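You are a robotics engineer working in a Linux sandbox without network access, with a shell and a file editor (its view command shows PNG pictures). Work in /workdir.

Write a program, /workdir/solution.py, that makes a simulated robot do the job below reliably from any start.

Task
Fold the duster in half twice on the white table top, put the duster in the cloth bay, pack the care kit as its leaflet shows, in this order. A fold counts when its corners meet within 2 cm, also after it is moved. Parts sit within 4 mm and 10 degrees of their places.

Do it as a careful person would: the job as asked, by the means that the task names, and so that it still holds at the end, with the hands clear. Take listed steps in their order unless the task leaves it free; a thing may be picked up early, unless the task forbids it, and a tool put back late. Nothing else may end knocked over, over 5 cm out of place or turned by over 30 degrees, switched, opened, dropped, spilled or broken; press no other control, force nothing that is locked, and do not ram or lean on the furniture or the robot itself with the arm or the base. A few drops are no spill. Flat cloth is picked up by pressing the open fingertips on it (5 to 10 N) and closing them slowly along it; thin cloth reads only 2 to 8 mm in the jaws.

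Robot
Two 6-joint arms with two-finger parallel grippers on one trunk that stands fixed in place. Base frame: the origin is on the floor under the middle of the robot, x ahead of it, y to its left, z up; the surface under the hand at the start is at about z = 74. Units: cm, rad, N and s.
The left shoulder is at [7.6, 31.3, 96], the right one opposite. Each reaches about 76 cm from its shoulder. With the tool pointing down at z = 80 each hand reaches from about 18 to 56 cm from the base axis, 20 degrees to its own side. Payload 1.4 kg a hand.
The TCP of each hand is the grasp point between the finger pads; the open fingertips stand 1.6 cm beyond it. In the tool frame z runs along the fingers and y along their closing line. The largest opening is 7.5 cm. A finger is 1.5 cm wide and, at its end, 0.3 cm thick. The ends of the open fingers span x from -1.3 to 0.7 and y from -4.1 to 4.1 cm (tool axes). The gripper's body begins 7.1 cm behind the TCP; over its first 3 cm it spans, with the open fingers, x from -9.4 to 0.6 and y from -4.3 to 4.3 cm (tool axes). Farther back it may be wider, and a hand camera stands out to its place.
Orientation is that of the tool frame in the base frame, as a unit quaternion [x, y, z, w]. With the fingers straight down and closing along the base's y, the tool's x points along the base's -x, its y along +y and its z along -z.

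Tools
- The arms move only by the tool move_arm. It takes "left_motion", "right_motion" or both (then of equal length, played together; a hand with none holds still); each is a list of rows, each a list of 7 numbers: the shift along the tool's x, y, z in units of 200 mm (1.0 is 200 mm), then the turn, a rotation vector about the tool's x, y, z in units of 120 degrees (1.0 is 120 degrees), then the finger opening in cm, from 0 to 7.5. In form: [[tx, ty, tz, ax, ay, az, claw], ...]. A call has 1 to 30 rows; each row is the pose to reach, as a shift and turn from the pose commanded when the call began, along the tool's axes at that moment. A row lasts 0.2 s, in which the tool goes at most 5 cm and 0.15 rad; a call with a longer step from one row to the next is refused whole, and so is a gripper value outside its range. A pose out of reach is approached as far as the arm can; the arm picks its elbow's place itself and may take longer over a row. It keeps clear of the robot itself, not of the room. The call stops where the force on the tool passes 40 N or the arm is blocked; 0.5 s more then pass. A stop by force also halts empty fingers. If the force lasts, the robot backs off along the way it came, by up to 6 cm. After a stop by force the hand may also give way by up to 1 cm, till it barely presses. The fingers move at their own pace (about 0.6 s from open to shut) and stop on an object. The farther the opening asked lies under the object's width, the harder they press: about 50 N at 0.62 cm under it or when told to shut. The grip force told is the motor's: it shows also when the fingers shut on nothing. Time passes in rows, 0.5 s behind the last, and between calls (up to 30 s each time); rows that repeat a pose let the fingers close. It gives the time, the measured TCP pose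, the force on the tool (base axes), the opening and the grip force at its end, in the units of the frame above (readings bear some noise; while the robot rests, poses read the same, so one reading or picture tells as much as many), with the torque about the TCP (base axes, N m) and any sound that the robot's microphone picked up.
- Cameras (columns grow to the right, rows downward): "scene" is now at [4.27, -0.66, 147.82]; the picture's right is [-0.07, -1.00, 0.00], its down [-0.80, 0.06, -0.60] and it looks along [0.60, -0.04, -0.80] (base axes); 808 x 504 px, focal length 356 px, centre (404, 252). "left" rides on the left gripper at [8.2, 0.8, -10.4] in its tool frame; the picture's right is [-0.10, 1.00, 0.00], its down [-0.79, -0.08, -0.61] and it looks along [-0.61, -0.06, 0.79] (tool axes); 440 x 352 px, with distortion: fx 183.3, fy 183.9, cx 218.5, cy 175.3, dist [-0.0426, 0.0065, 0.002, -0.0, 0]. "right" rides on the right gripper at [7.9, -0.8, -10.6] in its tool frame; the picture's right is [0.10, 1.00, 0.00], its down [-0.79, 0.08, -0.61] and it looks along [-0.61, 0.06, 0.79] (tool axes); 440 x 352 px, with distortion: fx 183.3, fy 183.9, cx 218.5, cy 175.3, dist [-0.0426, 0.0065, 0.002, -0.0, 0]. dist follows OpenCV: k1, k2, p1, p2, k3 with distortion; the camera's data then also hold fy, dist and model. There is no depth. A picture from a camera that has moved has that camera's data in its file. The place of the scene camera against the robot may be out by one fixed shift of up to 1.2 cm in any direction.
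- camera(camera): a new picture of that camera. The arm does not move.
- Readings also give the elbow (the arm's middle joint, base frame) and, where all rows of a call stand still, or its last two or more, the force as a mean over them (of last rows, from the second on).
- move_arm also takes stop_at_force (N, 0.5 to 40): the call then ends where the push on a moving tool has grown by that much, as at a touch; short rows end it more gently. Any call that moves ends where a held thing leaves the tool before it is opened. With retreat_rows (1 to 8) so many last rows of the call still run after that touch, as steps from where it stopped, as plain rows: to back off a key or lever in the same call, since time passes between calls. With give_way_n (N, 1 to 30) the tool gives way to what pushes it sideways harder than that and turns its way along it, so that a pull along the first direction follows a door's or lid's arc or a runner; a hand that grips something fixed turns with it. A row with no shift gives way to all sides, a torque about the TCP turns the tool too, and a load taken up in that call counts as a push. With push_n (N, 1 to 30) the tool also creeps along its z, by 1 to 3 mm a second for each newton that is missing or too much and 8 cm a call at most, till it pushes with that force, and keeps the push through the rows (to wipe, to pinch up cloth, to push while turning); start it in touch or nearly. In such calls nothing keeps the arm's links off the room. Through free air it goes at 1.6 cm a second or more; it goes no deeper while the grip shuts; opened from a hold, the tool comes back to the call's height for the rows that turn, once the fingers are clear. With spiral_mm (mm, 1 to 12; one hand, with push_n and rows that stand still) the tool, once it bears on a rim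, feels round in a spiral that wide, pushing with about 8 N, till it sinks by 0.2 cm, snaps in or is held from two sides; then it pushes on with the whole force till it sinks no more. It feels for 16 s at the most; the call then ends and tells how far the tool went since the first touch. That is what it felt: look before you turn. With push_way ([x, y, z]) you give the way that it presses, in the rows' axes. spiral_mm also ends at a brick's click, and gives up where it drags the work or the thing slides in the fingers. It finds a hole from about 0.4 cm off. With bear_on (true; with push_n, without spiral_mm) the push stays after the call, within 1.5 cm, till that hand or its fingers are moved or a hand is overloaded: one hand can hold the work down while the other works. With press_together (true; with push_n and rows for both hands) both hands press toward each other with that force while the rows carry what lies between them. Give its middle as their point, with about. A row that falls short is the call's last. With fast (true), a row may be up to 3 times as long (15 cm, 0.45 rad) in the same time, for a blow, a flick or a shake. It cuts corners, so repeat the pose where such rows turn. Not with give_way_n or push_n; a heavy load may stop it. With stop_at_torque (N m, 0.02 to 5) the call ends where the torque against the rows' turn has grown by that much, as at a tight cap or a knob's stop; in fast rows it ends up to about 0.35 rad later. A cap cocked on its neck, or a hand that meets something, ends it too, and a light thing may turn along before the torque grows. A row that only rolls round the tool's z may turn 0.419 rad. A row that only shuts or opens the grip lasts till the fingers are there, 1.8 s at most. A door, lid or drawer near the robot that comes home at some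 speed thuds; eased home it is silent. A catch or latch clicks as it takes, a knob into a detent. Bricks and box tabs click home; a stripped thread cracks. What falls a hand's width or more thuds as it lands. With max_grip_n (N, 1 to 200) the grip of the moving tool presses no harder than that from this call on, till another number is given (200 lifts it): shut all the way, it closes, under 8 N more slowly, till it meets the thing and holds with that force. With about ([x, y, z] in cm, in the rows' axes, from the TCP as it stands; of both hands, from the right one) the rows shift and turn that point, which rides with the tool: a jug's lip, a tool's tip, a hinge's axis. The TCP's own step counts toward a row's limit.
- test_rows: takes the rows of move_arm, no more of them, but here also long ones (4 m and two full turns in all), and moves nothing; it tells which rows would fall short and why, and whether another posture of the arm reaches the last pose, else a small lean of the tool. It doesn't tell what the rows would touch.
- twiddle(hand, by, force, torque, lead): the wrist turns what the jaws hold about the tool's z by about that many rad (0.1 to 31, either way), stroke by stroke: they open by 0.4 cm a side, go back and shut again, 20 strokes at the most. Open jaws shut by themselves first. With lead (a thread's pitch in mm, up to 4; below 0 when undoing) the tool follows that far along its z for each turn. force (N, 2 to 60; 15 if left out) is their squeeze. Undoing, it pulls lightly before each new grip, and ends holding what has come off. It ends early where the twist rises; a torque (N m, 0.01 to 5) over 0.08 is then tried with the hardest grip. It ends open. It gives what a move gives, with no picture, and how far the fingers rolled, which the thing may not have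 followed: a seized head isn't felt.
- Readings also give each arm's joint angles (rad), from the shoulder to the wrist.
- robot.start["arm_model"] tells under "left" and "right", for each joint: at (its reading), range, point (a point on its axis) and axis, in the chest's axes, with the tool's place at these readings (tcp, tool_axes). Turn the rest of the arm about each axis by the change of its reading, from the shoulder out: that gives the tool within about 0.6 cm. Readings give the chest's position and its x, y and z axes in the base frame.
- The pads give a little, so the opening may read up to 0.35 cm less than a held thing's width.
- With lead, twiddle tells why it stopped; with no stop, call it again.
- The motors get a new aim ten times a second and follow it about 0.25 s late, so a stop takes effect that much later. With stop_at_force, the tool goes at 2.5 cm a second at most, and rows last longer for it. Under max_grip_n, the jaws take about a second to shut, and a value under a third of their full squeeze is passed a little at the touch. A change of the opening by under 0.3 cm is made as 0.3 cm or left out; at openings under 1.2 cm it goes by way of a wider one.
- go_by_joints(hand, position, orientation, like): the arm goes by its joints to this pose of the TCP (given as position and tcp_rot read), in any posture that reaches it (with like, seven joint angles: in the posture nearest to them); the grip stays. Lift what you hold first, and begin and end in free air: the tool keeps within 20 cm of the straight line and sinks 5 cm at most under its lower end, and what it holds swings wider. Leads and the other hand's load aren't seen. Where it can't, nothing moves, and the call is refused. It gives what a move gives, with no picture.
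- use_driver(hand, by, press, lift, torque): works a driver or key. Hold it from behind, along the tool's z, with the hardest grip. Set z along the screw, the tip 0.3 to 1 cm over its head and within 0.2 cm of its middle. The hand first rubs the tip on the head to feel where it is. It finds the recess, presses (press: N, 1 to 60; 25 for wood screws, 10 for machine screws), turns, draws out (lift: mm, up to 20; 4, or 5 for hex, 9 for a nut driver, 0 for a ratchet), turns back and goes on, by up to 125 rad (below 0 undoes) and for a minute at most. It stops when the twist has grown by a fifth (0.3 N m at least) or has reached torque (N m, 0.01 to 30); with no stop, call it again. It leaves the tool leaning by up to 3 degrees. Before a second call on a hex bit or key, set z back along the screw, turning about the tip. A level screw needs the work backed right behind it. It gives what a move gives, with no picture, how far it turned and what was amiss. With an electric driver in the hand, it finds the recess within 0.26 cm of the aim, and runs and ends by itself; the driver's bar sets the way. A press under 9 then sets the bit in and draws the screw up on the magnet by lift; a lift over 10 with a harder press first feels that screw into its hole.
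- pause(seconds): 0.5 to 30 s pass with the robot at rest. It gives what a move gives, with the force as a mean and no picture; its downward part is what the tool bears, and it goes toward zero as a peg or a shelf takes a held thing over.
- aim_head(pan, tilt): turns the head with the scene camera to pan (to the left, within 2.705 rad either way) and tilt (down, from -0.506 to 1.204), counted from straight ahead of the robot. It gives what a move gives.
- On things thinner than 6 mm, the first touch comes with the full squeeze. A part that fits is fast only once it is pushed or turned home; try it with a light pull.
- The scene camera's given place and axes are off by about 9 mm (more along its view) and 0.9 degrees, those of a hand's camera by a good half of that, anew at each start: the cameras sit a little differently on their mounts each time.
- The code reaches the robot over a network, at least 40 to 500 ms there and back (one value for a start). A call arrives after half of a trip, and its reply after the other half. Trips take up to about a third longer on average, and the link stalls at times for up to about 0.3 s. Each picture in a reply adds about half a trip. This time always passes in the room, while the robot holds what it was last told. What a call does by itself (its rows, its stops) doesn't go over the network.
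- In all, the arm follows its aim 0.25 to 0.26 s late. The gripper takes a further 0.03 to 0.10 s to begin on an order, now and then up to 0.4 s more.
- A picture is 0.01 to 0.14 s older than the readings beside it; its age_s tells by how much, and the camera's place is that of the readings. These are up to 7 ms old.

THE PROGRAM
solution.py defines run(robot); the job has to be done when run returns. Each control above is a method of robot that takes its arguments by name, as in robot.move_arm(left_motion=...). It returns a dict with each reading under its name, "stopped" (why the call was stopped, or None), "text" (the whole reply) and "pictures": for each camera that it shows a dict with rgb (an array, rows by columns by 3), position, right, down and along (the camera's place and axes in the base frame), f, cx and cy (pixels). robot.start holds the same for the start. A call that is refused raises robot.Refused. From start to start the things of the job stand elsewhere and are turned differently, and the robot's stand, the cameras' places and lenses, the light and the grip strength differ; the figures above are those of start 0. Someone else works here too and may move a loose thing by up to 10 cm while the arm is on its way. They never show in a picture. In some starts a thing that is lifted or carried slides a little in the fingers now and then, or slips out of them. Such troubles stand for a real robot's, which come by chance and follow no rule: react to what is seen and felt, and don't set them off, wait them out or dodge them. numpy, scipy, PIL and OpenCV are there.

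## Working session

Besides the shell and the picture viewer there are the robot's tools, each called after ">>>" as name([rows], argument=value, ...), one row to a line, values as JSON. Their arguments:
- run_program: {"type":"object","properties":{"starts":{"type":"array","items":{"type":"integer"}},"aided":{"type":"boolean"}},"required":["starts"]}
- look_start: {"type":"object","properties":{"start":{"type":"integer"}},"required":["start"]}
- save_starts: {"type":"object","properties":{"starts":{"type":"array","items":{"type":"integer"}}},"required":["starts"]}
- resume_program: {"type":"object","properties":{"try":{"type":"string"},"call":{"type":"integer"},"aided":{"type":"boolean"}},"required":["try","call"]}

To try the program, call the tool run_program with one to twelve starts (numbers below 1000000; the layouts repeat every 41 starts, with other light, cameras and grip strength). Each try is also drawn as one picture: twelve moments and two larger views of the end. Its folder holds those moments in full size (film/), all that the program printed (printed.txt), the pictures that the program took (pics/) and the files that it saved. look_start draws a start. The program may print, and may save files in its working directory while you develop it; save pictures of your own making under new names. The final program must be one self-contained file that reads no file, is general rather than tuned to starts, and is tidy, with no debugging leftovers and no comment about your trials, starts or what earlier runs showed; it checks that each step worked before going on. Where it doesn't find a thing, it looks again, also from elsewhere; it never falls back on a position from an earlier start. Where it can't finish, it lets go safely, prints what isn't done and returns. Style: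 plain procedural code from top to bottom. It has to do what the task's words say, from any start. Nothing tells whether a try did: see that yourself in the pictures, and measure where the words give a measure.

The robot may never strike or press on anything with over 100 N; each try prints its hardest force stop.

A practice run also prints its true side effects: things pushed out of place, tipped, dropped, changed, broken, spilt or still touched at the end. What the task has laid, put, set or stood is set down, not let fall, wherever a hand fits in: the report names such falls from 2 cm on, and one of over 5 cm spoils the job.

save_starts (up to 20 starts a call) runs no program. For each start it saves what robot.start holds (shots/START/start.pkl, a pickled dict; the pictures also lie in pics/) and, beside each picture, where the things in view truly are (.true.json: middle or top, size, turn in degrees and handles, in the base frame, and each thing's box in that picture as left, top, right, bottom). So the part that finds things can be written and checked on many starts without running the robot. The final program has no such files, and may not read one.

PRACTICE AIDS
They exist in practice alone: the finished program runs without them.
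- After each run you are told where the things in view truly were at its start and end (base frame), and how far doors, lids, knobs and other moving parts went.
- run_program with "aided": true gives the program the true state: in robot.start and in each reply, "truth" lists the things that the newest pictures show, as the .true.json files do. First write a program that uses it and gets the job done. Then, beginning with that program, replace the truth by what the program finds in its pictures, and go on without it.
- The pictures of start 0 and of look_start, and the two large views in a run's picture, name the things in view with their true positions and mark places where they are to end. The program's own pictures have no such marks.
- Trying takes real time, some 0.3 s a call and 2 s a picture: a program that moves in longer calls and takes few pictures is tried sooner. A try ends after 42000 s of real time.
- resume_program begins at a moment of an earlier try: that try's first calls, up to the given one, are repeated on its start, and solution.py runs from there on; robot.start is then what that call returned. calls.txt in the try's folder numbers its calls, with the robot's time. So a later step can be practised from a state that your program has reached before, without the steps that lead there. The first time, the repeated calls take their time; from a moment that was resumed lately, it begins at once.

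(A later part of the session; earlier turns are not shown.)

>>> run_program(starts=[0,2,4,6,8,10,12,15,19,22,25,28], aided=true)

```text
start 0: the program ran to its end; ended at 1528 s after 994 calls; force stops 0; side effects: none; picture: runs/184_start0/film.png
truly, at the start (base frame, cm): duster middle [44.5, -1.4, 76.1], its own corners [[39.5, -3.5, 74.1], [48.4, -9.6, 74.1], [40.3, -5.3, 78.1], [39.2, 10.0, 74.1]], 23% lying open; white table top top [56.0, -2.0, 74.0], turned -90.0 degrees; cloth bay top [49.5, -34.5, 74.4], turned -90.0 degrees; worktop oil bottle middle [46.2, 33.6, 79.6], turned 90.0 degrees; green beeswax tin middle [58.2, 34.9, 76.3], turned -35.0 degrees; touch up pot middle [26.5, 37.8, 76.9], turned 155.0 degrees; cork block middle [39.4, 33.2, 77.7], turned 136.0 degrees; brown filler stick middle [29.1, 11.7, 77.0], turned -33.0 degrees; white filler stick middle [59.6, 14.7, 77.0], turned 73.0 degrees; black filler stick middle [40.8, 16.8, 77.0], turned -26.0 degrees; yellow filler stick middle [50.0, 24.0, 77.0], turned 122.0 degrees; care kit caddy middle [43.1, -34.5, 75.7], turned -90.0 degrees; folded shorts middle [41.0, 78.8, 76.4], turned -89.0 degrees; folded shorts middle [40.4, 78.0, 74.8], turned -91.0 degrees
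truly, at the end (base frame, cm): duster middle [50.7, -3.7, 74.9], its own corners [[61.5, -2.4, 76.1], [44.2, -15.5, 74.6], [34.6, 3.5, 74.1], [49.4, 9.2, 77.1]], 55% lying open; white table top top [56.0, -2.0, 74.0], turned -90.0 degrees; cloth bay top [49.5, -34.5, 74.4], turned -90.0 degrees; worktop oil bottle middle [34.5, -27.8, 80.0], turned -65.0 degrees; green beeswax tin middle [34.5, -34.5, 76.7], turned -124.0 degrees; touch up pot middle [34.6, -41.4, 77.3], turned 14.0 degrees; cork block middle [28.3, -34.5, 78.1], turned -90.0 degrees; brown filler stick middle [28.3, -40.0, 77.4], turned -180.0 degrees; white filler stick middle [28.3, -25.3, 77.4], turned 90.0 degrees; black filler stick middle [28.3, -43.7, 77.4], turned -90.0 degrees; yellow filler stick middle [28.3, -29.0, 77.4], turned 90.0 degrees; care kit caddy middle [43.2, -34.5, 75.7], turned -90.0 degrees; folded shorts middle [41.0, 78.8, 76.4], turned -89.0 degrees; folded shorts middle [40.4, 78.0, 74.8], turned -91.0 degrees

start 2: the program ran to its end; ended at 2778 s after 1678 calls; force stops 0; side effects: none; picture: runs/184_start2/film.png
truly, at the start (base frame, cm): duster middle [44.5, -6.2, 76.3], its own corners [[39.2, -7.3, 74.1], [45.0, -16.7, 75.5], [38.6, -6.6, 78.0], [44.6, 5.8, 74.6]], 22% lying open; white table top top [61.0, -7.0, 74.0], turned -90.0 degrees; cloth bay top [54.5, -39.5, 74.4], turned -90.0 degrees; worktop oil bottle middle [54.6, 32.1, 79.6], turned -110.0 degrees; green beeswax tin middle [65.1, 9.5, 76.3], turned -67.0 degrees; touch up pot middle [45.0, 12.3, 76.9], turned 78.0 degrees; cork block middle [34.2, 31.3, 77.7], turned -7.0 degrees; brown filler stick middle [34.9, 21.3, 77.0], turned -69.0 degrees; white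 filler stick middle [70.2, 33.0, 77.0], turned -44.0 degrees; black filler stick middle [35.5, 37.4, 77.0], turned -117.0 degrees; yellow filler stick middle [71.4, 21.4, 77.0], turned -151.0 degrees; care kit caddy middle [48.1, -39.5, 75.7], turned -90.0 degrees; folded shorts middle [46.0, 73.8, 76.4], turned -89.0 degrees; folded shorts middle [45.4, 72.9, 74.8], turned -91.0 degrees
truly, at the end (base frame, cm): duster middle [46.0, -2.4, 74.4], its own corners [[56.1, -16.5, 76.2], [37.6, -14.5, 74.1], [32.2, 11.2, 74.1], [50.2, 9.3, 76.2]], 77% lying open; white table top top [61.0, -7.0, 74.0], turned -90.0 degrees; cloth bay top [54.5, -39.5, 74.4], turned -90.0 degrees; worktop oil bottle middle [54.6, 32.1, 79.6], turned -110.0 degrees; green beeswax tin middle [53.4, 43.7, 76.3], turned -30.0 degrees; touch up pot middle [44.8, 36.4, 76.9], turned 154.0 degrees; cork block middle [33.3, -39.5, 78.1], turned -90.0 degrees; brown filler stick middle [40.4, 43.7, 77.0], turned -67.0 degrees; white filler stick middle [70.2, 33.0, 77.0], turned -44.0 degrees; black filler stick middle [35.5, 37.4, 77.0], turned -117.0 degrees; yellow filler stick middle [71.4, 21.4, 77.0], turned -151.0 degrees; care kit caddy middle [48.1, -39.5, 75.7], turned -90.0 degrees; folded shorts middle [46.0, 73.8, 76.4], turned -89.0 degrees; folded shorts middle [45.4, 72.9, 74.8], turned -91.0 degrees

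start 4: the program ran to its end; ended at 1691 s after 1177 calls; force stops 0; side effects: none; picture: runs/184_start4/film.png
truly, at the start (base frame, cm): duster middle [40.5, -19.1, 76.1], its own corners [[37.0, -22.6, 74.1], [45.7, -28.6, 74.9], [37.5, -24.2, 78.6], [35.1, -7.2, 74.1]], 21% lying open; white table top top [51.0, -17.0, 74.0], turned -90.0 degrees; cloth bay top [44.5, -49.5, 74.4], turned -90.0 degrees; worktop oil bottle middle [32.6, -2.7, 79.6], turned 57.0 degrees; green beeswax tin middle [22.9, -3.2, 76.3], turned 127.0 degrees; touch up pot middle [28.3, 30.3, 76.9], turned 30.0 degrees; cork block middle [47.9, 3.0, 77.7], turned -7.0 degrees; brown filler stick middle [61.2, 21.8, 77.0], turned 145.0 degrees; white filler stick middle [22.6, 9.9, 77.0], turned 152.0 degrees; black filler stick middle [50.2, 10.1, 77.0], turned 86.0 degrees; yellow filler stick middle [38.6, 20.3, 77.0], turned -48.0 degrees; folded shorts middle [36.0, 63.8, 76.4], turned -89.0 degrees; folded shorts middle [35.4, 62.9, 74.8], turned -91.0 degrees; care kit caddy middle [38.1, -49.5, 75.7], turned -90.0 degrees; level middle [56.5, 70.0, 75.8], turned -84.0 degrees
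truly, at the end (base frame, cm): duster middle [42.4, -1.4, 74.2], its own corners [[51.4, 13.1, 74.4], [50.3, -15.8, 74.2], [28.6, -15.4, 76.5], [31.1, 12.2, 75.4]], 85% lying open; white table top top [51.0, -17.0, 74.0], turned -90.0 degrees; cloth bay top [44.5, -49.5, 74.4], turned -90.0 degrees; worktop oil bottle middle [29.5, -42.6, 80.0], turned -26.0 degrees; green beeswax tin middle [29.6, -49.5, 76.7], turned 22.0 degrees; touch up pot middle [29.6, -56.4, 77.3], turned -164.0 degrees; cork block middle [23.3, -49.5, 78.1], turned 90.0 degrees; brown filler stick middle [23.3, -55.0, 77.4], turned -1.0 degrees; white filler stick middle [23.3, -40.3, 77.4], turned 0.0 degrees; black filler stick middle [23.2, -58.7, 77.4], turned -90.0 degrees; yellow filler stick middle [23.3, -44.0, 77.4], turned -180.0 degrees; care kit caddy middle [38.2, -49.5, 75.7], turned -90.0 degrees; folded shorts middle [36.0, 63.8, 76.4], turned -89.0 degrees; folded shorts middle [35.4, 62.9, 74.8], turned -91.0 degrees

start 6: the program ran to its end; ended at 3154 s after 2264 calls; force stops 0; side effects: none; picture: runs/184_start6/film.png
truly, at the start (base frame, cm): duster middle [36.2, -2.5, 76.1], its own corners [[32.0, -5.7, 74.1], [41.3, -10.2, 74.1], [33.0, -6.4, 75.9], [27.2, 6.9, 74.1]], 21% lying open; white table top top [51.0, -2.0, 74.0], turned -90.0 degrees; cloth bay top [44.5, -34.5, 74.4], turned -90.0 degrees; worktop oil bottle middle [48.4, 45.8, 79.6], turned 71.0 degrees; green beeswax tin middle [41.7, 27.5, 76.3], turned -25.0 degrees; touch up pot middle [54.2, 21.0, 76.9], turned -137.0 degrees; cork block middle [34.0, 44.9, 77.7], turned 142.0 degrees; brown filler stick middle [37.4, 35.9, 77.0], turned 140.0 degrees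; white filler stick middle [55.0, 37.2, 77.0], turned -130.0 degrees; black filler stick middle [25.4, 14.3, 77.0], turned 154.0 degrees; yellow filler stick middle [33.2, 14.3, 77.0], turned 72.0 degrees; care kit caddy middle [38.1, -34.5, 75.7], turned -90.0 degrees
truly, at the end (base frame, cm): duster middle [40.6, -1.4, 74.3], its own corners [[25.5, 12.5, 74.1], [28.0, -16.2, 75.5], [55.4, -14.9, 75.8], [53.4, 13.4, 74.1]], 93% lying open; white table top top [51.0, -2.0, 74.0], turned -90.0 degrees; cloth bay top [45.8, -34.6, 74.4], turned -90.0 degrees; worktop oil bottle middle [48.4, 45.8, 79.6], turned 71.0 degrees; green beeswax tin middle [46.8, 31.2, 76.3], turned -19.0 degrees; touch up pot middle [40.9, 50.7, 76.9], turned -96.0 degrees; cork block middle [34.0, 44.9, 77.7], turned 142.0 degrees; brown filler stick middle [37.4, 35.9, 77.0], turned 140.0 degrees; white filler stick middle [55.0, 37.2, 77.0], turned -130.0 degrees; black filler stick middle [29.0, 37.5, 77.0], turned -161.0 degrees; yellow filler stick middle [24.5, -29.1, 77.4], turned 0.0 degrees; care kit caddy middle [39.4, -34.6, 75.7], turned -90.0 degrees; folded shorts middle [36.0, 78.8, 76.4], turned -89.0 degrees; folded shorts middle [35.4, 77.9, 74.8], turned -91.0 degrees

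start 8: the program ran to its end; ended at 1714 s after 1307 calls; force stops 0; side effects: none; picture: runs/184_start8/film.png
truly, at the start (base frame, cm): duster middle [49.2, -6.9, 76.0], its own corners [[43.6, -7.7, 74.1], [49.0, -16.7, 74.1], [43.5, -7.3, 77.0], [49.8, 6.1, 76.7]], 24% lying open; white table top top [61.0, -12.0, 74.0], turned -90.0 degrees; cloth bay top [54.5, -44.5, 74.4], turned -90.0 degrees; worktop oil bottle middle [38.6, 16.2, 79.6], turned -123.0 degrees; green beeswax tin middle [58.3, 25.1, 76.3], turned 49.0 degrees; touch up pot middle [33.4, 23.2, 76.9], turned -145.0 degrees; cork block middle [40.4, 6.5, 77.7], turned -30.0 degrees; brown filler stick middle [63.8, 35.4, 77.0], turned 155.0 degrees; white filler stick middle [55.9, 15.3, 77.0], turned -65.0 degrees; black filler stick middle [48.6, 5.5, 77.0], turned 94.0 degrees; yellow filler stick middle [29.7, 16.7, 77.0], turned -40.0 degrees; care kit caddy middle [48.1, -44.5, 75.7], turned -90.0 degrees; folded shorts middle [46.0, 68.8, 76.4], turned -89.0 degrees; folded shorts middle [45.4, 67.9, 74.8], turned -91.0 degrees
truly, at the end (base frame, cm): duster middle [34.9, 2.6, 74.3], its own corners [[42.7, 7.7, 75.0], [43.7, 7.5, 74.1], [43.8, 7.5, 74.1], [42.9, 6.5, 74.7]], 27% lying open; white table top top [61.0, -12.0, 74.0], turned -90.0 degrees; cloth bay top [54.5, -44.5, 74.4], turned -90.0 degrees; worktop oil bottle middle [39.7, -37.6, 80.0], turned 126.0 degrees; green beeswax tin middle [39.6, -44.4, 76.7], turned -72.0 degrees; touch up pot middle [39.6, -51.2, 77.3], turned 123.0 degrees; cork block middle [33.3, -44.5, 78.1], turned -89.0 degrees; brown filler stick middle [33.3, -50.0, 77.4], turned 0.0 degrees; white filler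 stick middle [33.3, -35.4, 77.4], turned 180.0 degrees; black filler stick middle [33.2, -53.6, 77.4], turned 0.0 degrees; yellow filler stick middle [33.2, -39.0, 77.4], turned 180.0 degrees; care kit caddy middle [48.2, -44.5, 75.7], turned -90.0 degrees; folded shorts middle [46.0, 68.8, 76.4], turned -89.0 degrees; folded shorts middle [45.4, 67.9, 74.8], turned -91.0 degrees

start 10: the program ran to its end; ended at 3007 s after 1474 calls; force stops 0; side effects: none; picture: runs/184_start10/film.png
truly, at the start (base frame, cm): duster middle [39.9, -7.0, 76.3], its own corners [[34.7, -8.7, 74.1], [41.4, -16.6, 75.3], [36.0, -10.6, 79.5], [35.4, 5.1, 74.1]], 21% lying open; white table top top [46.0, -7.0, 74.0], turned -90.0 degrees; cloth bay top [39.5, -39.5, 74.4], turned -90.0 degrees; worktop oil bottle middle [27.1, 5.6, 79.6], turned 21.0 degrees; green beeswax tin middle [48.8, 10.0, 76.3], turned -19.0 degrees; touch up pot middle [46.0, 39.6, 76.9], turned -38.0 degrees; cork block middle [46.6, 29.1, 77.7], turned -125.0 degrees; brown filler stick middle [41.7, 12.6, 77.0], turned -108.0 degrees; white filler stick middle [26.1, 14.0, 77.0], turned -1.0 degrees; black filler stick middle [27.5, 44.1, 77.0], turned 13.0 degrees; yellow filler stick middle [32.0, 14.4, 77.0], turned -100.0 degrees; care kit caddy middle [33.1, -39.5, 75.7], turned -90.0 degrees; care kit leaflet middle [65.0, -37.2, 87.3], turned -89.0 degrees
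truly, at the end (base frame, cm): duster middle [51.8, -6.4, 74.6], its own corners [[41.1, -22.5, 74.6], [49.7, -10.3, 74.5], [57.5, 13.6, 74.1], [60.1, -13.1, 75.0]], 49% lying open; white table top top [46.0, -7.0, 74.0], turned -90.0 degrees; cloth bay top [43.0, -40.0, 74.4], turned -86.0 degrees; worktop oil bottle middle [21.4, -13.0, 76.2], turned 109.0 degrees; green beeswax tin middle [28.0, -41.2, 76.7], turned -121.0 degrees; touch up pot middle [28.5, -47.9, 77.3], turned 162.0 degrees; cork block middle [21.8, -41.6, 78.1], turned 94.0 degrees; brown filler stick middle [21.4, -36.2, 77.4], turned 94.0 degrees; white filler stick middle [22.5, -50.7, 77.4], turned -176.0 degrees; black filler stick middle [21.1, -32.5, 77.4], turned 4.0 degrees; yellow filler stick middle [22.3, -47.0, 77.4], turned 94.0 degrees; care kit caddy middle [36.7, -40.5, 75.7], turned -86.0 degrees; folded shorts middle [31.0, 73.8, 76.4], turned -89.0 degrees; folded shorts middle [30.4, 72.9, 74.8], turned -91.0 degrees

start 12: the program ran to its end; ended at 1920 s after 1130 calls; force stops 0; side effects: none; picture: runs/184_start12/film.png
truly, at the start (base frame, cm): duster middle [42.4, -13.5, 76.0], its own corners [[37.6, -16.2, 74.3], [45.8, -22.8, 74.1], [36.9, -16.3, 74.4], [36.5, -2.3, 74.1]], 23% lying open; white table top top [51.0, -17.0, 74.0], turned -90.0 degrees; cloth bay top [44.5, -49.5, 74.4], turned -90.0 degrees; worktop oil bottle middle [61.1, 29.4, 79.6], turned -97.0 degrees; green beeswax tin middle [41.2, 16.0, 76.3], turned 34.0 degrees; touch up pot middle [28.5, 17.6, 76.9], turned 148.0 degrees; cork block middle [29.4, -2.3, 77.7], turned 172.0 degrees; brown filler stick middle [60.0, 19.8, 77.0], turned -166.0 degrees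; white filler stick middle [21.5, 10.1, 77.0], turned -27.0 degrees; black filler stick middle [53.8, 19.3, 77.0], turned -145.0 degrees; yellow filler stick middle [27.7, 22.5, 77.0], turned 180.0 degrees; care kit caddy middle [38.1, -49.5, 75.7], turned -90.0 degrees; folded shorts middle [36.0, 63.8, 76.4], turned -89.0 degrees; folded shorts middle [35.4, 62.9, 74.8], turned -91.0 degrees; care kit leaflet middle [69.9, -46.5, 87.3], turned -94.0 degrees
truly, at the end (base frame, cm): duster middle [44.0, 11.1, 75.0], its own corners [[40.4, -2.9, 74.6], [29.5, 13.6, 74.1], [44.1, 16.7, 74.1], [46.0, 21.1, 75.8]], 49% lying open; white table top top [51.0, -17.0, 74.0], turned -90.0 degrees; cloth bay top [44.5, -49.6, 74.4], turned -90.0 degrees; worktop oil bottle middle [29.5, -42.8, 80.0], turned 118.0 degrees; green beeswax tin middle [29.6, -49.6, 76.7], turned -90.0 degrees; touch up pot middle [29.7, -56.4, 77.3], turned 30.0 degrees; cork block middle [23.3, -49.7, 78.1], turned -89.0 degrees; brown filler stick middle [23.3, -55.0, 77.4], turned 0.0 degrees; white filler stick middle [23.2, -40.5, 77.4], turned 0.0 degrees; black filler stick middle [23.3, -58.7, 77.4], turned 0.0 degrees; yellow filler stick middle [23.3, -44.2, 77.4], turned 90.0 degrees; care kit caddy middle [38.2, -49.6, 75.7], turned -90.0 degrees; folded shorts middle [36.0, 63.8, 76.4], turned -89.0 degrees; folded shorts middle [35.4, 62.9, 74.8], turned -91.0 degrees

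start 15: the program ran to its end; ended at 1559 s after 1187 calls; force stops 0; side effects: none; picture: runs/184_start15/film.png
truly, at the start (base frame, cm): duster middle [47.3, -9.1, 75.8], its own corners [[42.2, -9.1, 74.1], [44.8, -19.0, 74.1], [42.1, -11.7, 78.5], [49.1, 3.6, 74.1]], 21% lying open; white table top top [56.0, -7.0, 74.0], turned -90.0 degrees; cloth bay top [49.5, -39.5, 74.4], turned -90.0 degrees; worktop oil bottle middle [67.1, 21.2, 79.6], turned -138.0 degrees; green beeswax tin middle [48.8, 21.9, 76.3], turned -124.0 degrees; touch up pot middle [45.2, 47.0, 76.9], turned 136.0 degrees; cork block middle [39.2, 6.2, 77.7], turned -95.0 degrees; brown filler stick middle [39.3, 14.7, 77.0], turned 131.0 degrees; white filler stick middle [31.4, 37.5, 77.0], turned 21.0 degrees; black filler stick middle [26.8, 33.3, 77.0], turned -44.0 degrees; yellow filler stick middle [24.6, 20.0, 77.0], turned 170.0 degrees; care kit caddy middle [43.1, -39.5, 75.7], turned -90.0 degrees
truly, at the end (base frame, cm): duster middle [53.0, 2.9, 75.1], its own corners [[47.7, 11.7, 74.3], [52.2, 14.8, 74.1], [49.7, 13.8, 74.1], [49.1, -12.3, 76.4]], 29% lying open; white table top top [56.0, -7.0, 74.0], turned -90.0 degrees; cloth bay top [49.5, -39.5, 74.4], turned -90.0 degrees; worktop oil bottle middle [34.7, -32.9, 80.0], turned 81.0 degrees; green beeswax tin middle [34.5, -39.5, 76.7], turned 126.0 degrees; touch up pot middle [34.6, -46.4, 77.3], turned -21.0 degrees; cork block middle [28.3, -39.6, 78.1], turned 90.0 degrees; brown filler stick middle [28.3, -45.0, 77.4], turned -1.0 degrees; white filler stick middle [28.3, -30.4, 77.4], turned -1.0 degrees; black filler stick middle [28.3, -48.7, 77.4], turned 180.0 degrees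; yellow filler stick middle [28.3, -34.1, 77.4], turned 178.0 degrees; care kit caddy middle [43.2, -39.5, 75.7], turned -90.0 degrees; folded shorts middle [41.0, 73.8, 76.4], turned -89.0 degrees; folded shorts middle [40.4, 72.9, 74.8], turned -91.0 degrees

start 19: the program ran to its end; ended at 3170 s after 2761 calls; force stops 0; side effects: none; picture: runs/184_start19/film.png
truly, at the start (base frame, cm): duster middle [38.8, -13.2, 76.4], its own corners [[33.3, -15.1, 74.1], [42.2, -20.6, 74.1], [32.4, -17.3, 76.2], [33.2, -2.7, 74.1]], 21% lying open; white table top top [51.0, -12.0, 74.0], turned -90.0 degrees; cloth bay top [44.5, -44.5, 74.4], turned -90.0 degrees; worktop oil bottle middle [29.2, 7.9, 79.6], turned 62.0 degrees; green beeswax tin middle [35.1, 36.2, 76.3], turned -107.0 degrees; touch up pot middle [64.1, 17.1, 76.9], turned 35.0 degrees; cork block middle [43.6, 33.5, 77.7], turned 102.0 degrees; brown filler stick middle [60.0, 7.6, 77.0], turned -118.0 degrees; white filler stick middle [46.5, 17.9, 77.0], turned 102.0 degrees; black filler stick middle [39.0, 10.3, 77.0], turned -2.0 degrees; yellow filler stick middle [20.8, 27.5, 77.0], turned -172.0 degrees; care kit caddy middle [38.1, -44.5, 75.7], turned -90.0 degrees; folded shorts middle [36.0, 68.8, 76.4], turned -89.0 degrees; folded shorts middle [35.4, 67.9, 74.8], turned -91.0 degrees
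truly, at the end (base frame, cm): duster middle [48.5, -1.7, 74.2], its own corners [[57.4, -16.0, 74.6], [36.8, -14.2, 74.1], [33.7, 12.1, 74.1], [56.7, 11.9, 76.0]], 84% lying open; white table top top [51.0, -12.0, 74.0], turned -90.0 degrees; cloth bay top [45.5, -44.4, 74.4], turned -91.0 degrees; worktop oil bottle middle [30.8, -37.5, 80.0], turned -45.0 degrees; green beeswax tin middle [30.7, -44.1, 76.7], turned 105.0 degrees; touch up pot middle [30.5, -51.0, 77.3], turned -93.0 degrees; cork block middle [24.3, -44.2, 78.1], turned -91.0 degrees; brown filler stick middle [24.2, -49.6, 77.4], turned 89.0 degrees; white filler stick middle [24.8, -36.2, 80.0], turned -91.0 degrees; black filler stick middle [24.2, -53.3, 77.4], turned 179.0 degrees; yellow filler stick middle [24.3, -38.7, 77.4], turned 89.0 degrees; care kit caddy middle [39.2, -44.3, 75.7], turned -91.0 degrees; folded shorts middle [36.0, 68.8, 76.4], turned -89.0 degrees; folded shorts middle [35.4, 67.9, 74.8], turned -91.0 degrees

start 22: the program ran to its end; ended at 1922 s after 1334 calls; force stops 0; side effects: none; picture: runs/184_start22/film.png
truly, at the start (base frame, cm): duster middle [48.8, -9.8, 76.4], its own corners [[44.4, -7.8, 74.9], [46.9, -21.5, 75.1], [45.6, -10.7, 80.6], [50.1, 3.1, 76.5]], 22% lying open; white table top top [56.0, -7.0, 74.0], turned -90.0 degrees; cloth bay top [49.5, -39.5, 74.4], turned -90.0 degrees; worktop oil bottle middle [30.3, 25.2, 79.6], turned 85.0 degrees; green beeswax tin middle [41.5, 39.2, 76.3], turned 171.0 degrees; touch up pot middle [37.7, 5.1, 76.9], turned -25.0 degrees; cork block middle [55.1, 32.4, 77.7], turned 25.0 degrees; brown filler stick middle [34.9, 37.5, 77.0], turned -121.0 degrees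; white filler stick middle [62.1, 17.8, 77.0], turned -123.0 degrees; black filler stick middle [48.6, 20.5, 77.0], turned -83.0 degrees; yellow filler stick middle [29.5, 10.2, 77.0], turned -44.0 degrees; care kit caddy middle [43.1, -39.5, 75.7], turned -90.0 degrees; folded shorts middle [41.0, 73.8, 76.4], turned -89.0 degrees; folded shorts middle [40.4, 72.9, 74.8], turned -91.0 degrees
truly, at the end (base frame, cm): duster middle [41.4, -1.4, 74.1], its own corners [[56.0, -15.8, 74.3], [27.3, -16.0, 75.1], [26.9, 13.1, 74.1], [55.9, 12.8, 74.7]], 99% lying open; white table top top [56.0, -7.0, 74.0], turned -90.0 degrees; cloth bay top [49.5, -39.5, 74.4], turned -90.0 degrees; worktop oil bottle middle [34.4, -32.7, 80.0], turned -68.0 degrees; green beeswax tin middle [34.6, -39.5, 76.7], turned 53.0 degrees; touch up pot middle [34.6, -46.4, 77.3], turned -106.0 degrees; cork block middle [28.2, -39.6, 78.1], turned -90.0 degrees; brown filler stick middle [28.3, -45.0, 77.4], turned -1.0 degrees; white filler stick middle [33.2, -23.4, 74.9], turned 164.0 degrees; black filler stick middle [28.3, -48.7, 77.4], turned -180.0 degrees; yellow filler stick middle [28.3, -34.0, 77.4], turned 90.0 degrees; care kit caddy middle [43.2, -39.5, 75.7], turned -90.0 degrees; folded shorts middle [41.0, 73.8, 76.4], turned -89.0 degrees; folded shorts middle [40.4, 72.9, 74.8], turned -91.0 degrees

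start 25: the program ran to its end; ended at 2169 s after 1534 calls; force stops 0; side effects: none; picture: runs/184_start25/film.png
truly, at the start (base frame, cm): duster middle [35.2, -14.2, 76.1], its own corners [[30.4, -15.0, 74.1], [36.5, -25.5, 74.1], [29.6, -18.3, 77.8], [36.3, -0.8, 74.1]], 21% lying open; white table top top [46.0, -12.0, 74.0], turned -90.0 degrees; cloth bay top [39.5, -44.5, 74.4], turned -90.0 degrees; worktop oil bottle middle [52.8, 19.7, 79.6], turned -173.0 degrees; green beeswax tin middle [26.4, 39.3, 76.3], turned -120.0 degrees; touch up pot middle [45.2, 0.2, 76.9], turned -157.0 degrees; cork block middle [45.6, 37.6, 77.7], turned 16.0 degrees; brown filler stick middle [45.3, 8.6, 77.0], turned -23.0 degrees; white filler stick middle [27.2, 16.6, 77.0], turned 10.0 degrees; black filler stick middle [37.8, 13.7, 77.0], turned 49.0 degrees; yellow filler stick middle [30.9, 7.6, 77.0], turned -148.0 degrees; care kit caddy middle [33.1, -44.5, 75.7], turned -90.0 degrees; folded shorts middle [31.0, 68.8, 76.4], turned -89.0 degrees; folded shorts middle [30.4, 67.9, 74.8], turned -91.0 degrees; care kit leaflet middle [63.9, -34.5, 87.3], turned -96.0 degrees; level middle [51.5, 75.0, 75.8], turned -84.0 degrees
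truly, at the end (base frame, cm): duster middle [41.1, 0.7, 74.2], its own corners [[27.2, 15.5, 74.8], [26.4, -13.6, 74.1], [55.4, -13.8, 74.1], [53.2, 8.9, 74.4]], 95% lying open; white table top top [46.0, -12.0, 74.0], turned -90.0 degrees; cloth bay top [42.7, -44.5, 74.4], turned -91.0 degrees; worktop oil bottle middle [27.8, -37.6, 80.0], turned 62.0 degrees; green beeswax tin middle [27.8, -44.2, 76.7], turned 60.0 degrees; touch up pot middle [27.7, -51.2, 77.3], turned 80.0 degrees; cork block middle [21.5, -44.2, 78.1], turned -91.0 degrees; brown filler stick middle [21.3, -49.7, 77.4], turned 179.0 degrees; white filler stick middle [21.7, -35.0, 77.4], turned 179.0 degrees; black filler stick middle [21.3, -53.3, 77.4], turned -91.0 degrees; yellow filler stick middle [21.5, -38.7, 77.4], turned 89.0 degrees; care kit caddy middle [36.3, -44.4, 75.7], turned -91.0 degrees; folded shorts middle [31.0, 68.8, 76.4], turned -89.0 degrees; folded shorts middle [30.4, 67.9, 74.8], turned -91.0 degrees

start 28: the program ran to its end; ended at 1833 s after 1311 calls; force stops 0; side effects: none; picture: runs/184_start28/film.png
truly, at the start (base frame, cm): duster middle [41.3, -3.2, 76.2], its own corners [[36.6, -6.9, 74.1], [45.4, -12.2, 74.6], [37.5, -7.1, 78.6], [33.8, 8.7, 74.1]], 23% lying open; white table top top [51.0, -2.0, 74.0], turned -90.0 degrees; cloth bay top [44.5, -34.5, 74.4], turned -90.0 degrees; worktop oil bottle middle [64.6, 29.5, 79.6], turned -175.0 degrees; green beeswax tin middle [41.8, 43.9, 76.3], turned 123.0 degrees; touch up pot middle [56.2, 27.2, 76.9], turned 14.0 degrees; cork block middle [24.5, 12.8, 77.7], turned 65.0 degrees; brown filler stick middle [41.3, 30.8, 77.0], turned 103.0 degrees; white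 filler stick middle [29.4, 31.0, 77.0], turned 152.0 degrees; black filler stick middle [46.0, 28.1, 77.0], turned -94.0 degrees; yellow filler stick middle [38.2, 35.2, 77.0], turned 6.0 degrees; care kit caddy middle [38.1, -34.5, 75.7], turned -90.0 degrees; folded shorts middle [36.0, 78.8, 76.4], turned -89.0 degrees; folded shorts middle [35.4, 77.9, 74.8], turned -91.0 degrees
truly, at the end (base frame, cm): duster middle [33.9, -2.3, 74.7], its own corners [[39.6, 5.0, 75.1], [39.4, 1.3, 74.3], [40.7, 5.1, 74.5], [40.7, 5.2, 74.1]], 26% lying open; white table top top [51.0, -2.0, 74.0], turned -90.0 degrees; cloth bay top [45.6, -34.1, 74.4], turned -90.0 degrees; worktop oil bottle middle [30.4, -27.5, 80.0], turned 85.0 degrees; green beeswax tin middle [30.5, -34.4, 76.7], turned -24.0 degrees; touch up pot middle [30.6, -41.2, 77.3], turned -52.0 degrees; cork block middle [24.3, -34.4, 78.1], turned 90.0 degrees; brown filler stick middle [24.3, -39.8, 77.4], turned -90.0 degrees; white filler stick middle [24.2, -25.2, 77.4], turned 91.0 degrees; black filler stick middle [24.4, -43.5, 77.4], turned -179.0 degrees; yellow filler stick middle [24.3, -28.9, 77.4], turned 0.0 degrees; care kit caddy middle [39.2, -34.2, 75.7], turned -90.0 degrees; folded shorts middle [36.0, 78.8, 76.4], turned -89.0 degrees; folded shorts middle [35.4, 77.9, 74.8], turned -91.0 degrees
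```

```bash
cd /workdir/dev; python3 s2.py '184*'; for d in ../runs/184_*; do echo "$d: $(grep -h 'Not done\|In the cloth' $d/log.txt | cut -c1-170 | tr '\n' '|')"; done
```

```text
0: 10=23 T 13=20 T 16=28 U arm! 19=71 U 22=63 E 30=86 E f FOLDED@520 (-0.3 -0.2 0.0) (0.5 0.4 0.2) True 50=52 51=51 TURNED(0.4 0.6) ?! REL 1.9 65=27 PACKET(1.9) arm! 69=27 PACKET(1.8) 73=28 BAY(4.1)@724 rej(0.2 2.4 4.1) 74=28 T 77=56 Et 84=76 E 93=67 U 96=55
2: 8=22 T 11=33 U 14=35 T 17=26 T 20=43 U 23=34 U 26=44 U 29=55 N 31=61 U 34=64 E 42=96 E f FOLDED@689 (0.5 -1.7 0.0) (0.8 0.3 0.5) True 62=48 63=49 TURNED(1.2 1.7) REL 13.2 77=26 PACKET(13.2) rej(1.3 1.6 13.2) 81=26 T 84=42 U 87=74 E 95=77
4: 15=21 T 18=53 U arm! 21=75 E f FOLDED@461 (0.2 -0.4 0.2) (-0.1 -0.4 0.0) True 41=51 42=50 TURNED(0.3 0.4) REL 1.2 57=27 PACKET(1.2) arm! 61=27 PACKET(1.3) arm! 65=27 PACKET(1.1) 70=28 BAY(3.6)@725 rej(0.1 3.3 3.6) 71=28 T 74=34 U 77=46 N 79=41 T 82=51 U arm! 85=77 E 93=85
6: 10=21 T 13=41 N 15=47 U arm! 18=67 U 21=56 N 23=68 U 26=56 U 29=76 E 38=99 E f FOLDED@755 (0.4 -0.2 0.1) (0.5 -0.6 0.9) True 58=52 59=51 TURNED(0.1 0.9) REL 1.3 73=27 PACKET(1.3) rej(0.5 0.5 1.3) 77=27 T 80=50 U arm! 83=71 E 90=93
8: 17=25 T 20=47 U 24=46 Et 31=88 E f 41=100 E f FOLDED@537 (-0.1 0.7 0.4) (0.1 0.1 0.3) True 61=52 62=51 TURNED(0.4 1.0) REL 4.9 76=25 PACKET(4.9) rej(0.8 1.6 4.9) 80=26 T 83=46 U 86=56 Et 94=83 U 97=66 E 105=96 E 113=99 E f FOLDED@1094 (0.5 -0.5 0.0) (0.2 -0.1 0.1) True 133=51 134=51 TURNED(0.2 0.5) REL 1.5 148=27 PACKET(1.5) rej(0.1 1.3 1.5) 152=27
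10: 14=21 T 17=49 U 20=49 N 22=41 U 25=61 N 27=49 T 30=41 U 33=38 N 35=66 U 38=61 N 40=59 T 43=48 N 45=49
12: 18=23 T 21=31 N 23=50 U 26=49 N 28=45 U arm! 31=64 E 38=94 E f FOLDED@831 (0.2 -0.6 0.2) (-0.6 0.1 0.1) True 58=51 59=51 TURNED(0.5 0.6) REL 2.3 73=28 PACKET(2.3) rej(0.5 1.0 2.3) 77=28 T 80=31 N 82=45 U 85=47
15: 12=21 T 15=35 U 18=40 U 21=52 U 24=84 U 27=65 E 33=97 E f 43=97 E 49=98 N 51=86 E 58=98 E f FOLDED@760 (0.5 -0.4 1.6) (0.8 -0.4 1.1) True 78=48 79=51 TURNED(1.3 1.6) REL 1.6 93=26 PACKET(1.6) rej(0.2 0.8 1.6) 97=26 T 100=28 N 102=30 T 105=28
19: 14=21 T 17=68 E 25=86 E f FOLDED@389 (0.7 -0.5 0.2) (0.5 0.5 0.5) True 45=51 46=52 TURNED(0.9 1.0) REL 3.8 60=25 PACKET(3.8) rej(1.1 1.6 3.8) 61=25 T 64=36 N 66=46 U 69=44 N 71=55 T 74=45 N 76=64 U 79=83 E f FOLDED@952 (0.5 -0.6 0.2) (0.0 -1.9 0.1) False 99=50 rej(0.8 1.9 28.7) unf 106=75 E f 114=84
22: 12=22 T 15=46 Et 21=56 U 24=69 E 32=97 E f FOLDED@510 (0.9 0.0 0.2) (1.4 0.4 0.1) True 52=49 53=50 TURNED(0.8 1.5) REL 1.8 67=26 PACKET(1.8) arm! 71=26 PACKET(1.9) 75=26 BAY(2.8)@715 rej(0.2 0.4 2.8) 79=26 T 82=44 U 85=54 Et 92=84 E 99=87 E f 109=99
25: 14=21 T 17=39 U 20=43 U 23=38 N 25=40 U 28=46 U 31=49 Et 39=83 U 42=67 U 45=60 E 53=81 N 55=50 U arm! 58=54 U 61=65 U 64=66 E 71=95
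28: 8=23 T 11=43 U 14=53 N 16=40 U 19=68 E 27=95 E f FOLDED@585 (0.8 -0.1 0.0) (-0.1 0.3 0.9) True 47=51 48=51 TURNED(0.4 0.9) REL 1.9 62=27 PACKET(1.9) rej(0.3 0.6 1.9) 66=27 T 69=49 N 71=73 E 79=97 E f FOLDED@1012 (0.1 -0.6 0.6) (0.2 -0.5 0.1) True 99=53 100=51 TURNED(0.6 0.7) ?! REL 4.1 115=26 PACKET(4.1) rej(0.4 1.3 4.1) 119=26 arm!
../runs/184_start0: 1014.4 Not done: folding the duster and putting it in the cloth bay (time).|1527.5 In the cloth bay: nothing. Packed: pot, tin, bottle, cork, black, brown, yellow, white|
../runs/184_start10: 1267.6 Not done: folding the duster and putting it in the cloth bay (time).|1610.0 Not done: packing the part 'pot' (the part 'pot' is not in its pocket).|2040.0 Not done: packing the part 'bottle' (the part 'bottle' is not to be found).|2934.2 Not done: packing the part 'bottle' (the part 'bottle' is not to be found).|3006.3 In the cloth bay: nothing. Packed: tin, cork, black, brown, yellow, white, pot|
../runs/184_start12: 1217.0 Not done: folding the duster and putting it in the cloth bay (time).|1919.9 In the cloth bay: nothing. Packed: pot, tin, bottle, cork, black, brown, yellow, white|
../runs/184_start15: 1081.3 Not done: folding the duster and putting it in the cloth bay (time).|1559.3 In the cloth bay: nothing. Packed: pot, tin, bottle, cork, black, brown, yellow, white|
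../runs/184_start19: 1070.0 Not done: folding the duster and putting it in the cloth bay (time).|1848.5 Not done: packing the part 'brown' (the part 'brown' is not to be found).|2548.3 Not done: packing the part 'yellow' (the part 'yellow' is not in its pocket).|3128.6 Not done: packing the part 'brown' (the part 'brown' is not to be found).|3170.3 In the cloth bay: nothing. Packed: pot, tin, bottle, cork, black, white, yellow|
../runs/184_start2:  998.5 Not done: folding the duster and putting it in the cloth bay (time).|1115.4 Not done: packing the part 'pot' (the part 'pot' is not in its pocket).|1232.8 Not done: packing the part 'tin' (the part 'tin' is not in its pocket).|1446.8 Not done: packing the part 'bottle' (the part 'bottle' is not in its pocket).|1595.0 Not done: packing the part 'black' (the part 'black' is not in its pocket).|1687.5 Not done: packing the part 'brown' (the part 'brown' is not in its pocket).|1800.8 Not done: packing the part 'yellow' (the part 'yellow' is not in its pocket).|1914.6 Not done: packing the part 'white' (the part 'white' is not in its pocket).|2037.4 Not done: packing the part 'pot' (the part 'pot' is not in its pocket).|2156.3 Not done: packing the part 'tin' (the part 'tin' is not in its pocket).|2363.7 Not done: packing the part 'bottle' (the part 'bottle' is not in its pocket).|2456.8 Not done: packing the part 'black' (the part 'black' is not in its pocket).|2548.4 Not done: packing the part 'brown' (the part 'brown' is not in its pocket).|2660.8 Not done: packing the part 'yellow' (the part 'yellow' is not in its pocket).|2773.6 Not done: packing the part 'white' (the part 'white' is not in its pocket).|2778.1 In the cloth bay: nothing. Packed: cork|
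../runs/184_start22: 1097.1 Not done: folding the duster and putting it in the cloth bay (time).|1766.1 Not done: packing the part 'white' (the part 'white' is not in its pocket).|1915.0 Not done: packing the part 'white' (the part 'white' is not in its pocket).|1922.2 In the cloth bay: nothing. Packed: pot, tin, bottle, cork, black, brown, yellow|
../runs/184_start25: 1163.4 Not done: folding the duster and putting it in the cloth bay (time).|2169.3 In the cloth bay: nothing. Packed: pot, tin, bottle, cork, black, brown, yellow, white|
../runs/184_start28: 1161.2 Not done: folding the duster and putting it in the cloth bay (time).|1832.5 In the cloth bay: nothing. Packed: pot, tin, bottle, cork, black, brown, yellow, white|
../runs/184_start4: 1145.9 Not done: folding the duster and putting it in the cloth bay (time).|1691.3 In the cloth bay: nothing. Packed: pot, tin, bottle, cork, black, brown, yellow, white|
../runs/184_start6: 1072.1 Not done: folding the duster and putting it in the cloth bay (time).|1196.8 Not done: packing the part 'pot' (the part 'pot' is not in its pocket).|1335.0 Not done: packing the part 'tin' (the part 'tin' is not in its pocket).|1552.1 Not done: packing the part 'bottle' (the part 'bottle' is not in its pocket).|1684.2 Not done: packing the part 'cork' (the part 'cork' is not in its pocket).|1836.0 Not done: packing the part 'black' (the part 'black' is not in its pocket).|1947.7 Not done: packing the part 'brown' (the part 'brown' is not in its pocket).|2145.0 Not done: packing the part 'white' (the part 'white' is not in its pocket).|2277.8 Not done: packing the part 'pot' (the part 'pot' is not in its pocket).|2417.4 Not done: packing the part 'tin' (the part 'tin' is not in its pocket).|2633.2 Not done: packing the part 'bottle' (the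 part 'bottle' is not in its pocket).|2763.3 Not done: packing the part 'cork' (the part 'cork' is not in its pocket).|2913.2 Not done: packing the part 'black' (the part 'black' is not in its pocket).|3023.7 Not done: packing the part 'brown' (the part 'brown' is not in its pocket).|3148.7 Not done: packing the part 'white' (the part 'white' is not in its pocket).|3153.8 In the cloth bay: nothing. Packed: yellow|
../runs/184_start8: 1208.9 Not done: folding the duster and putting it in the cloth bay (time).|1713.7 In the cloth bay: nothing. Packed: pot, tin, bottle, cork, black, brown, yellow, white|
```

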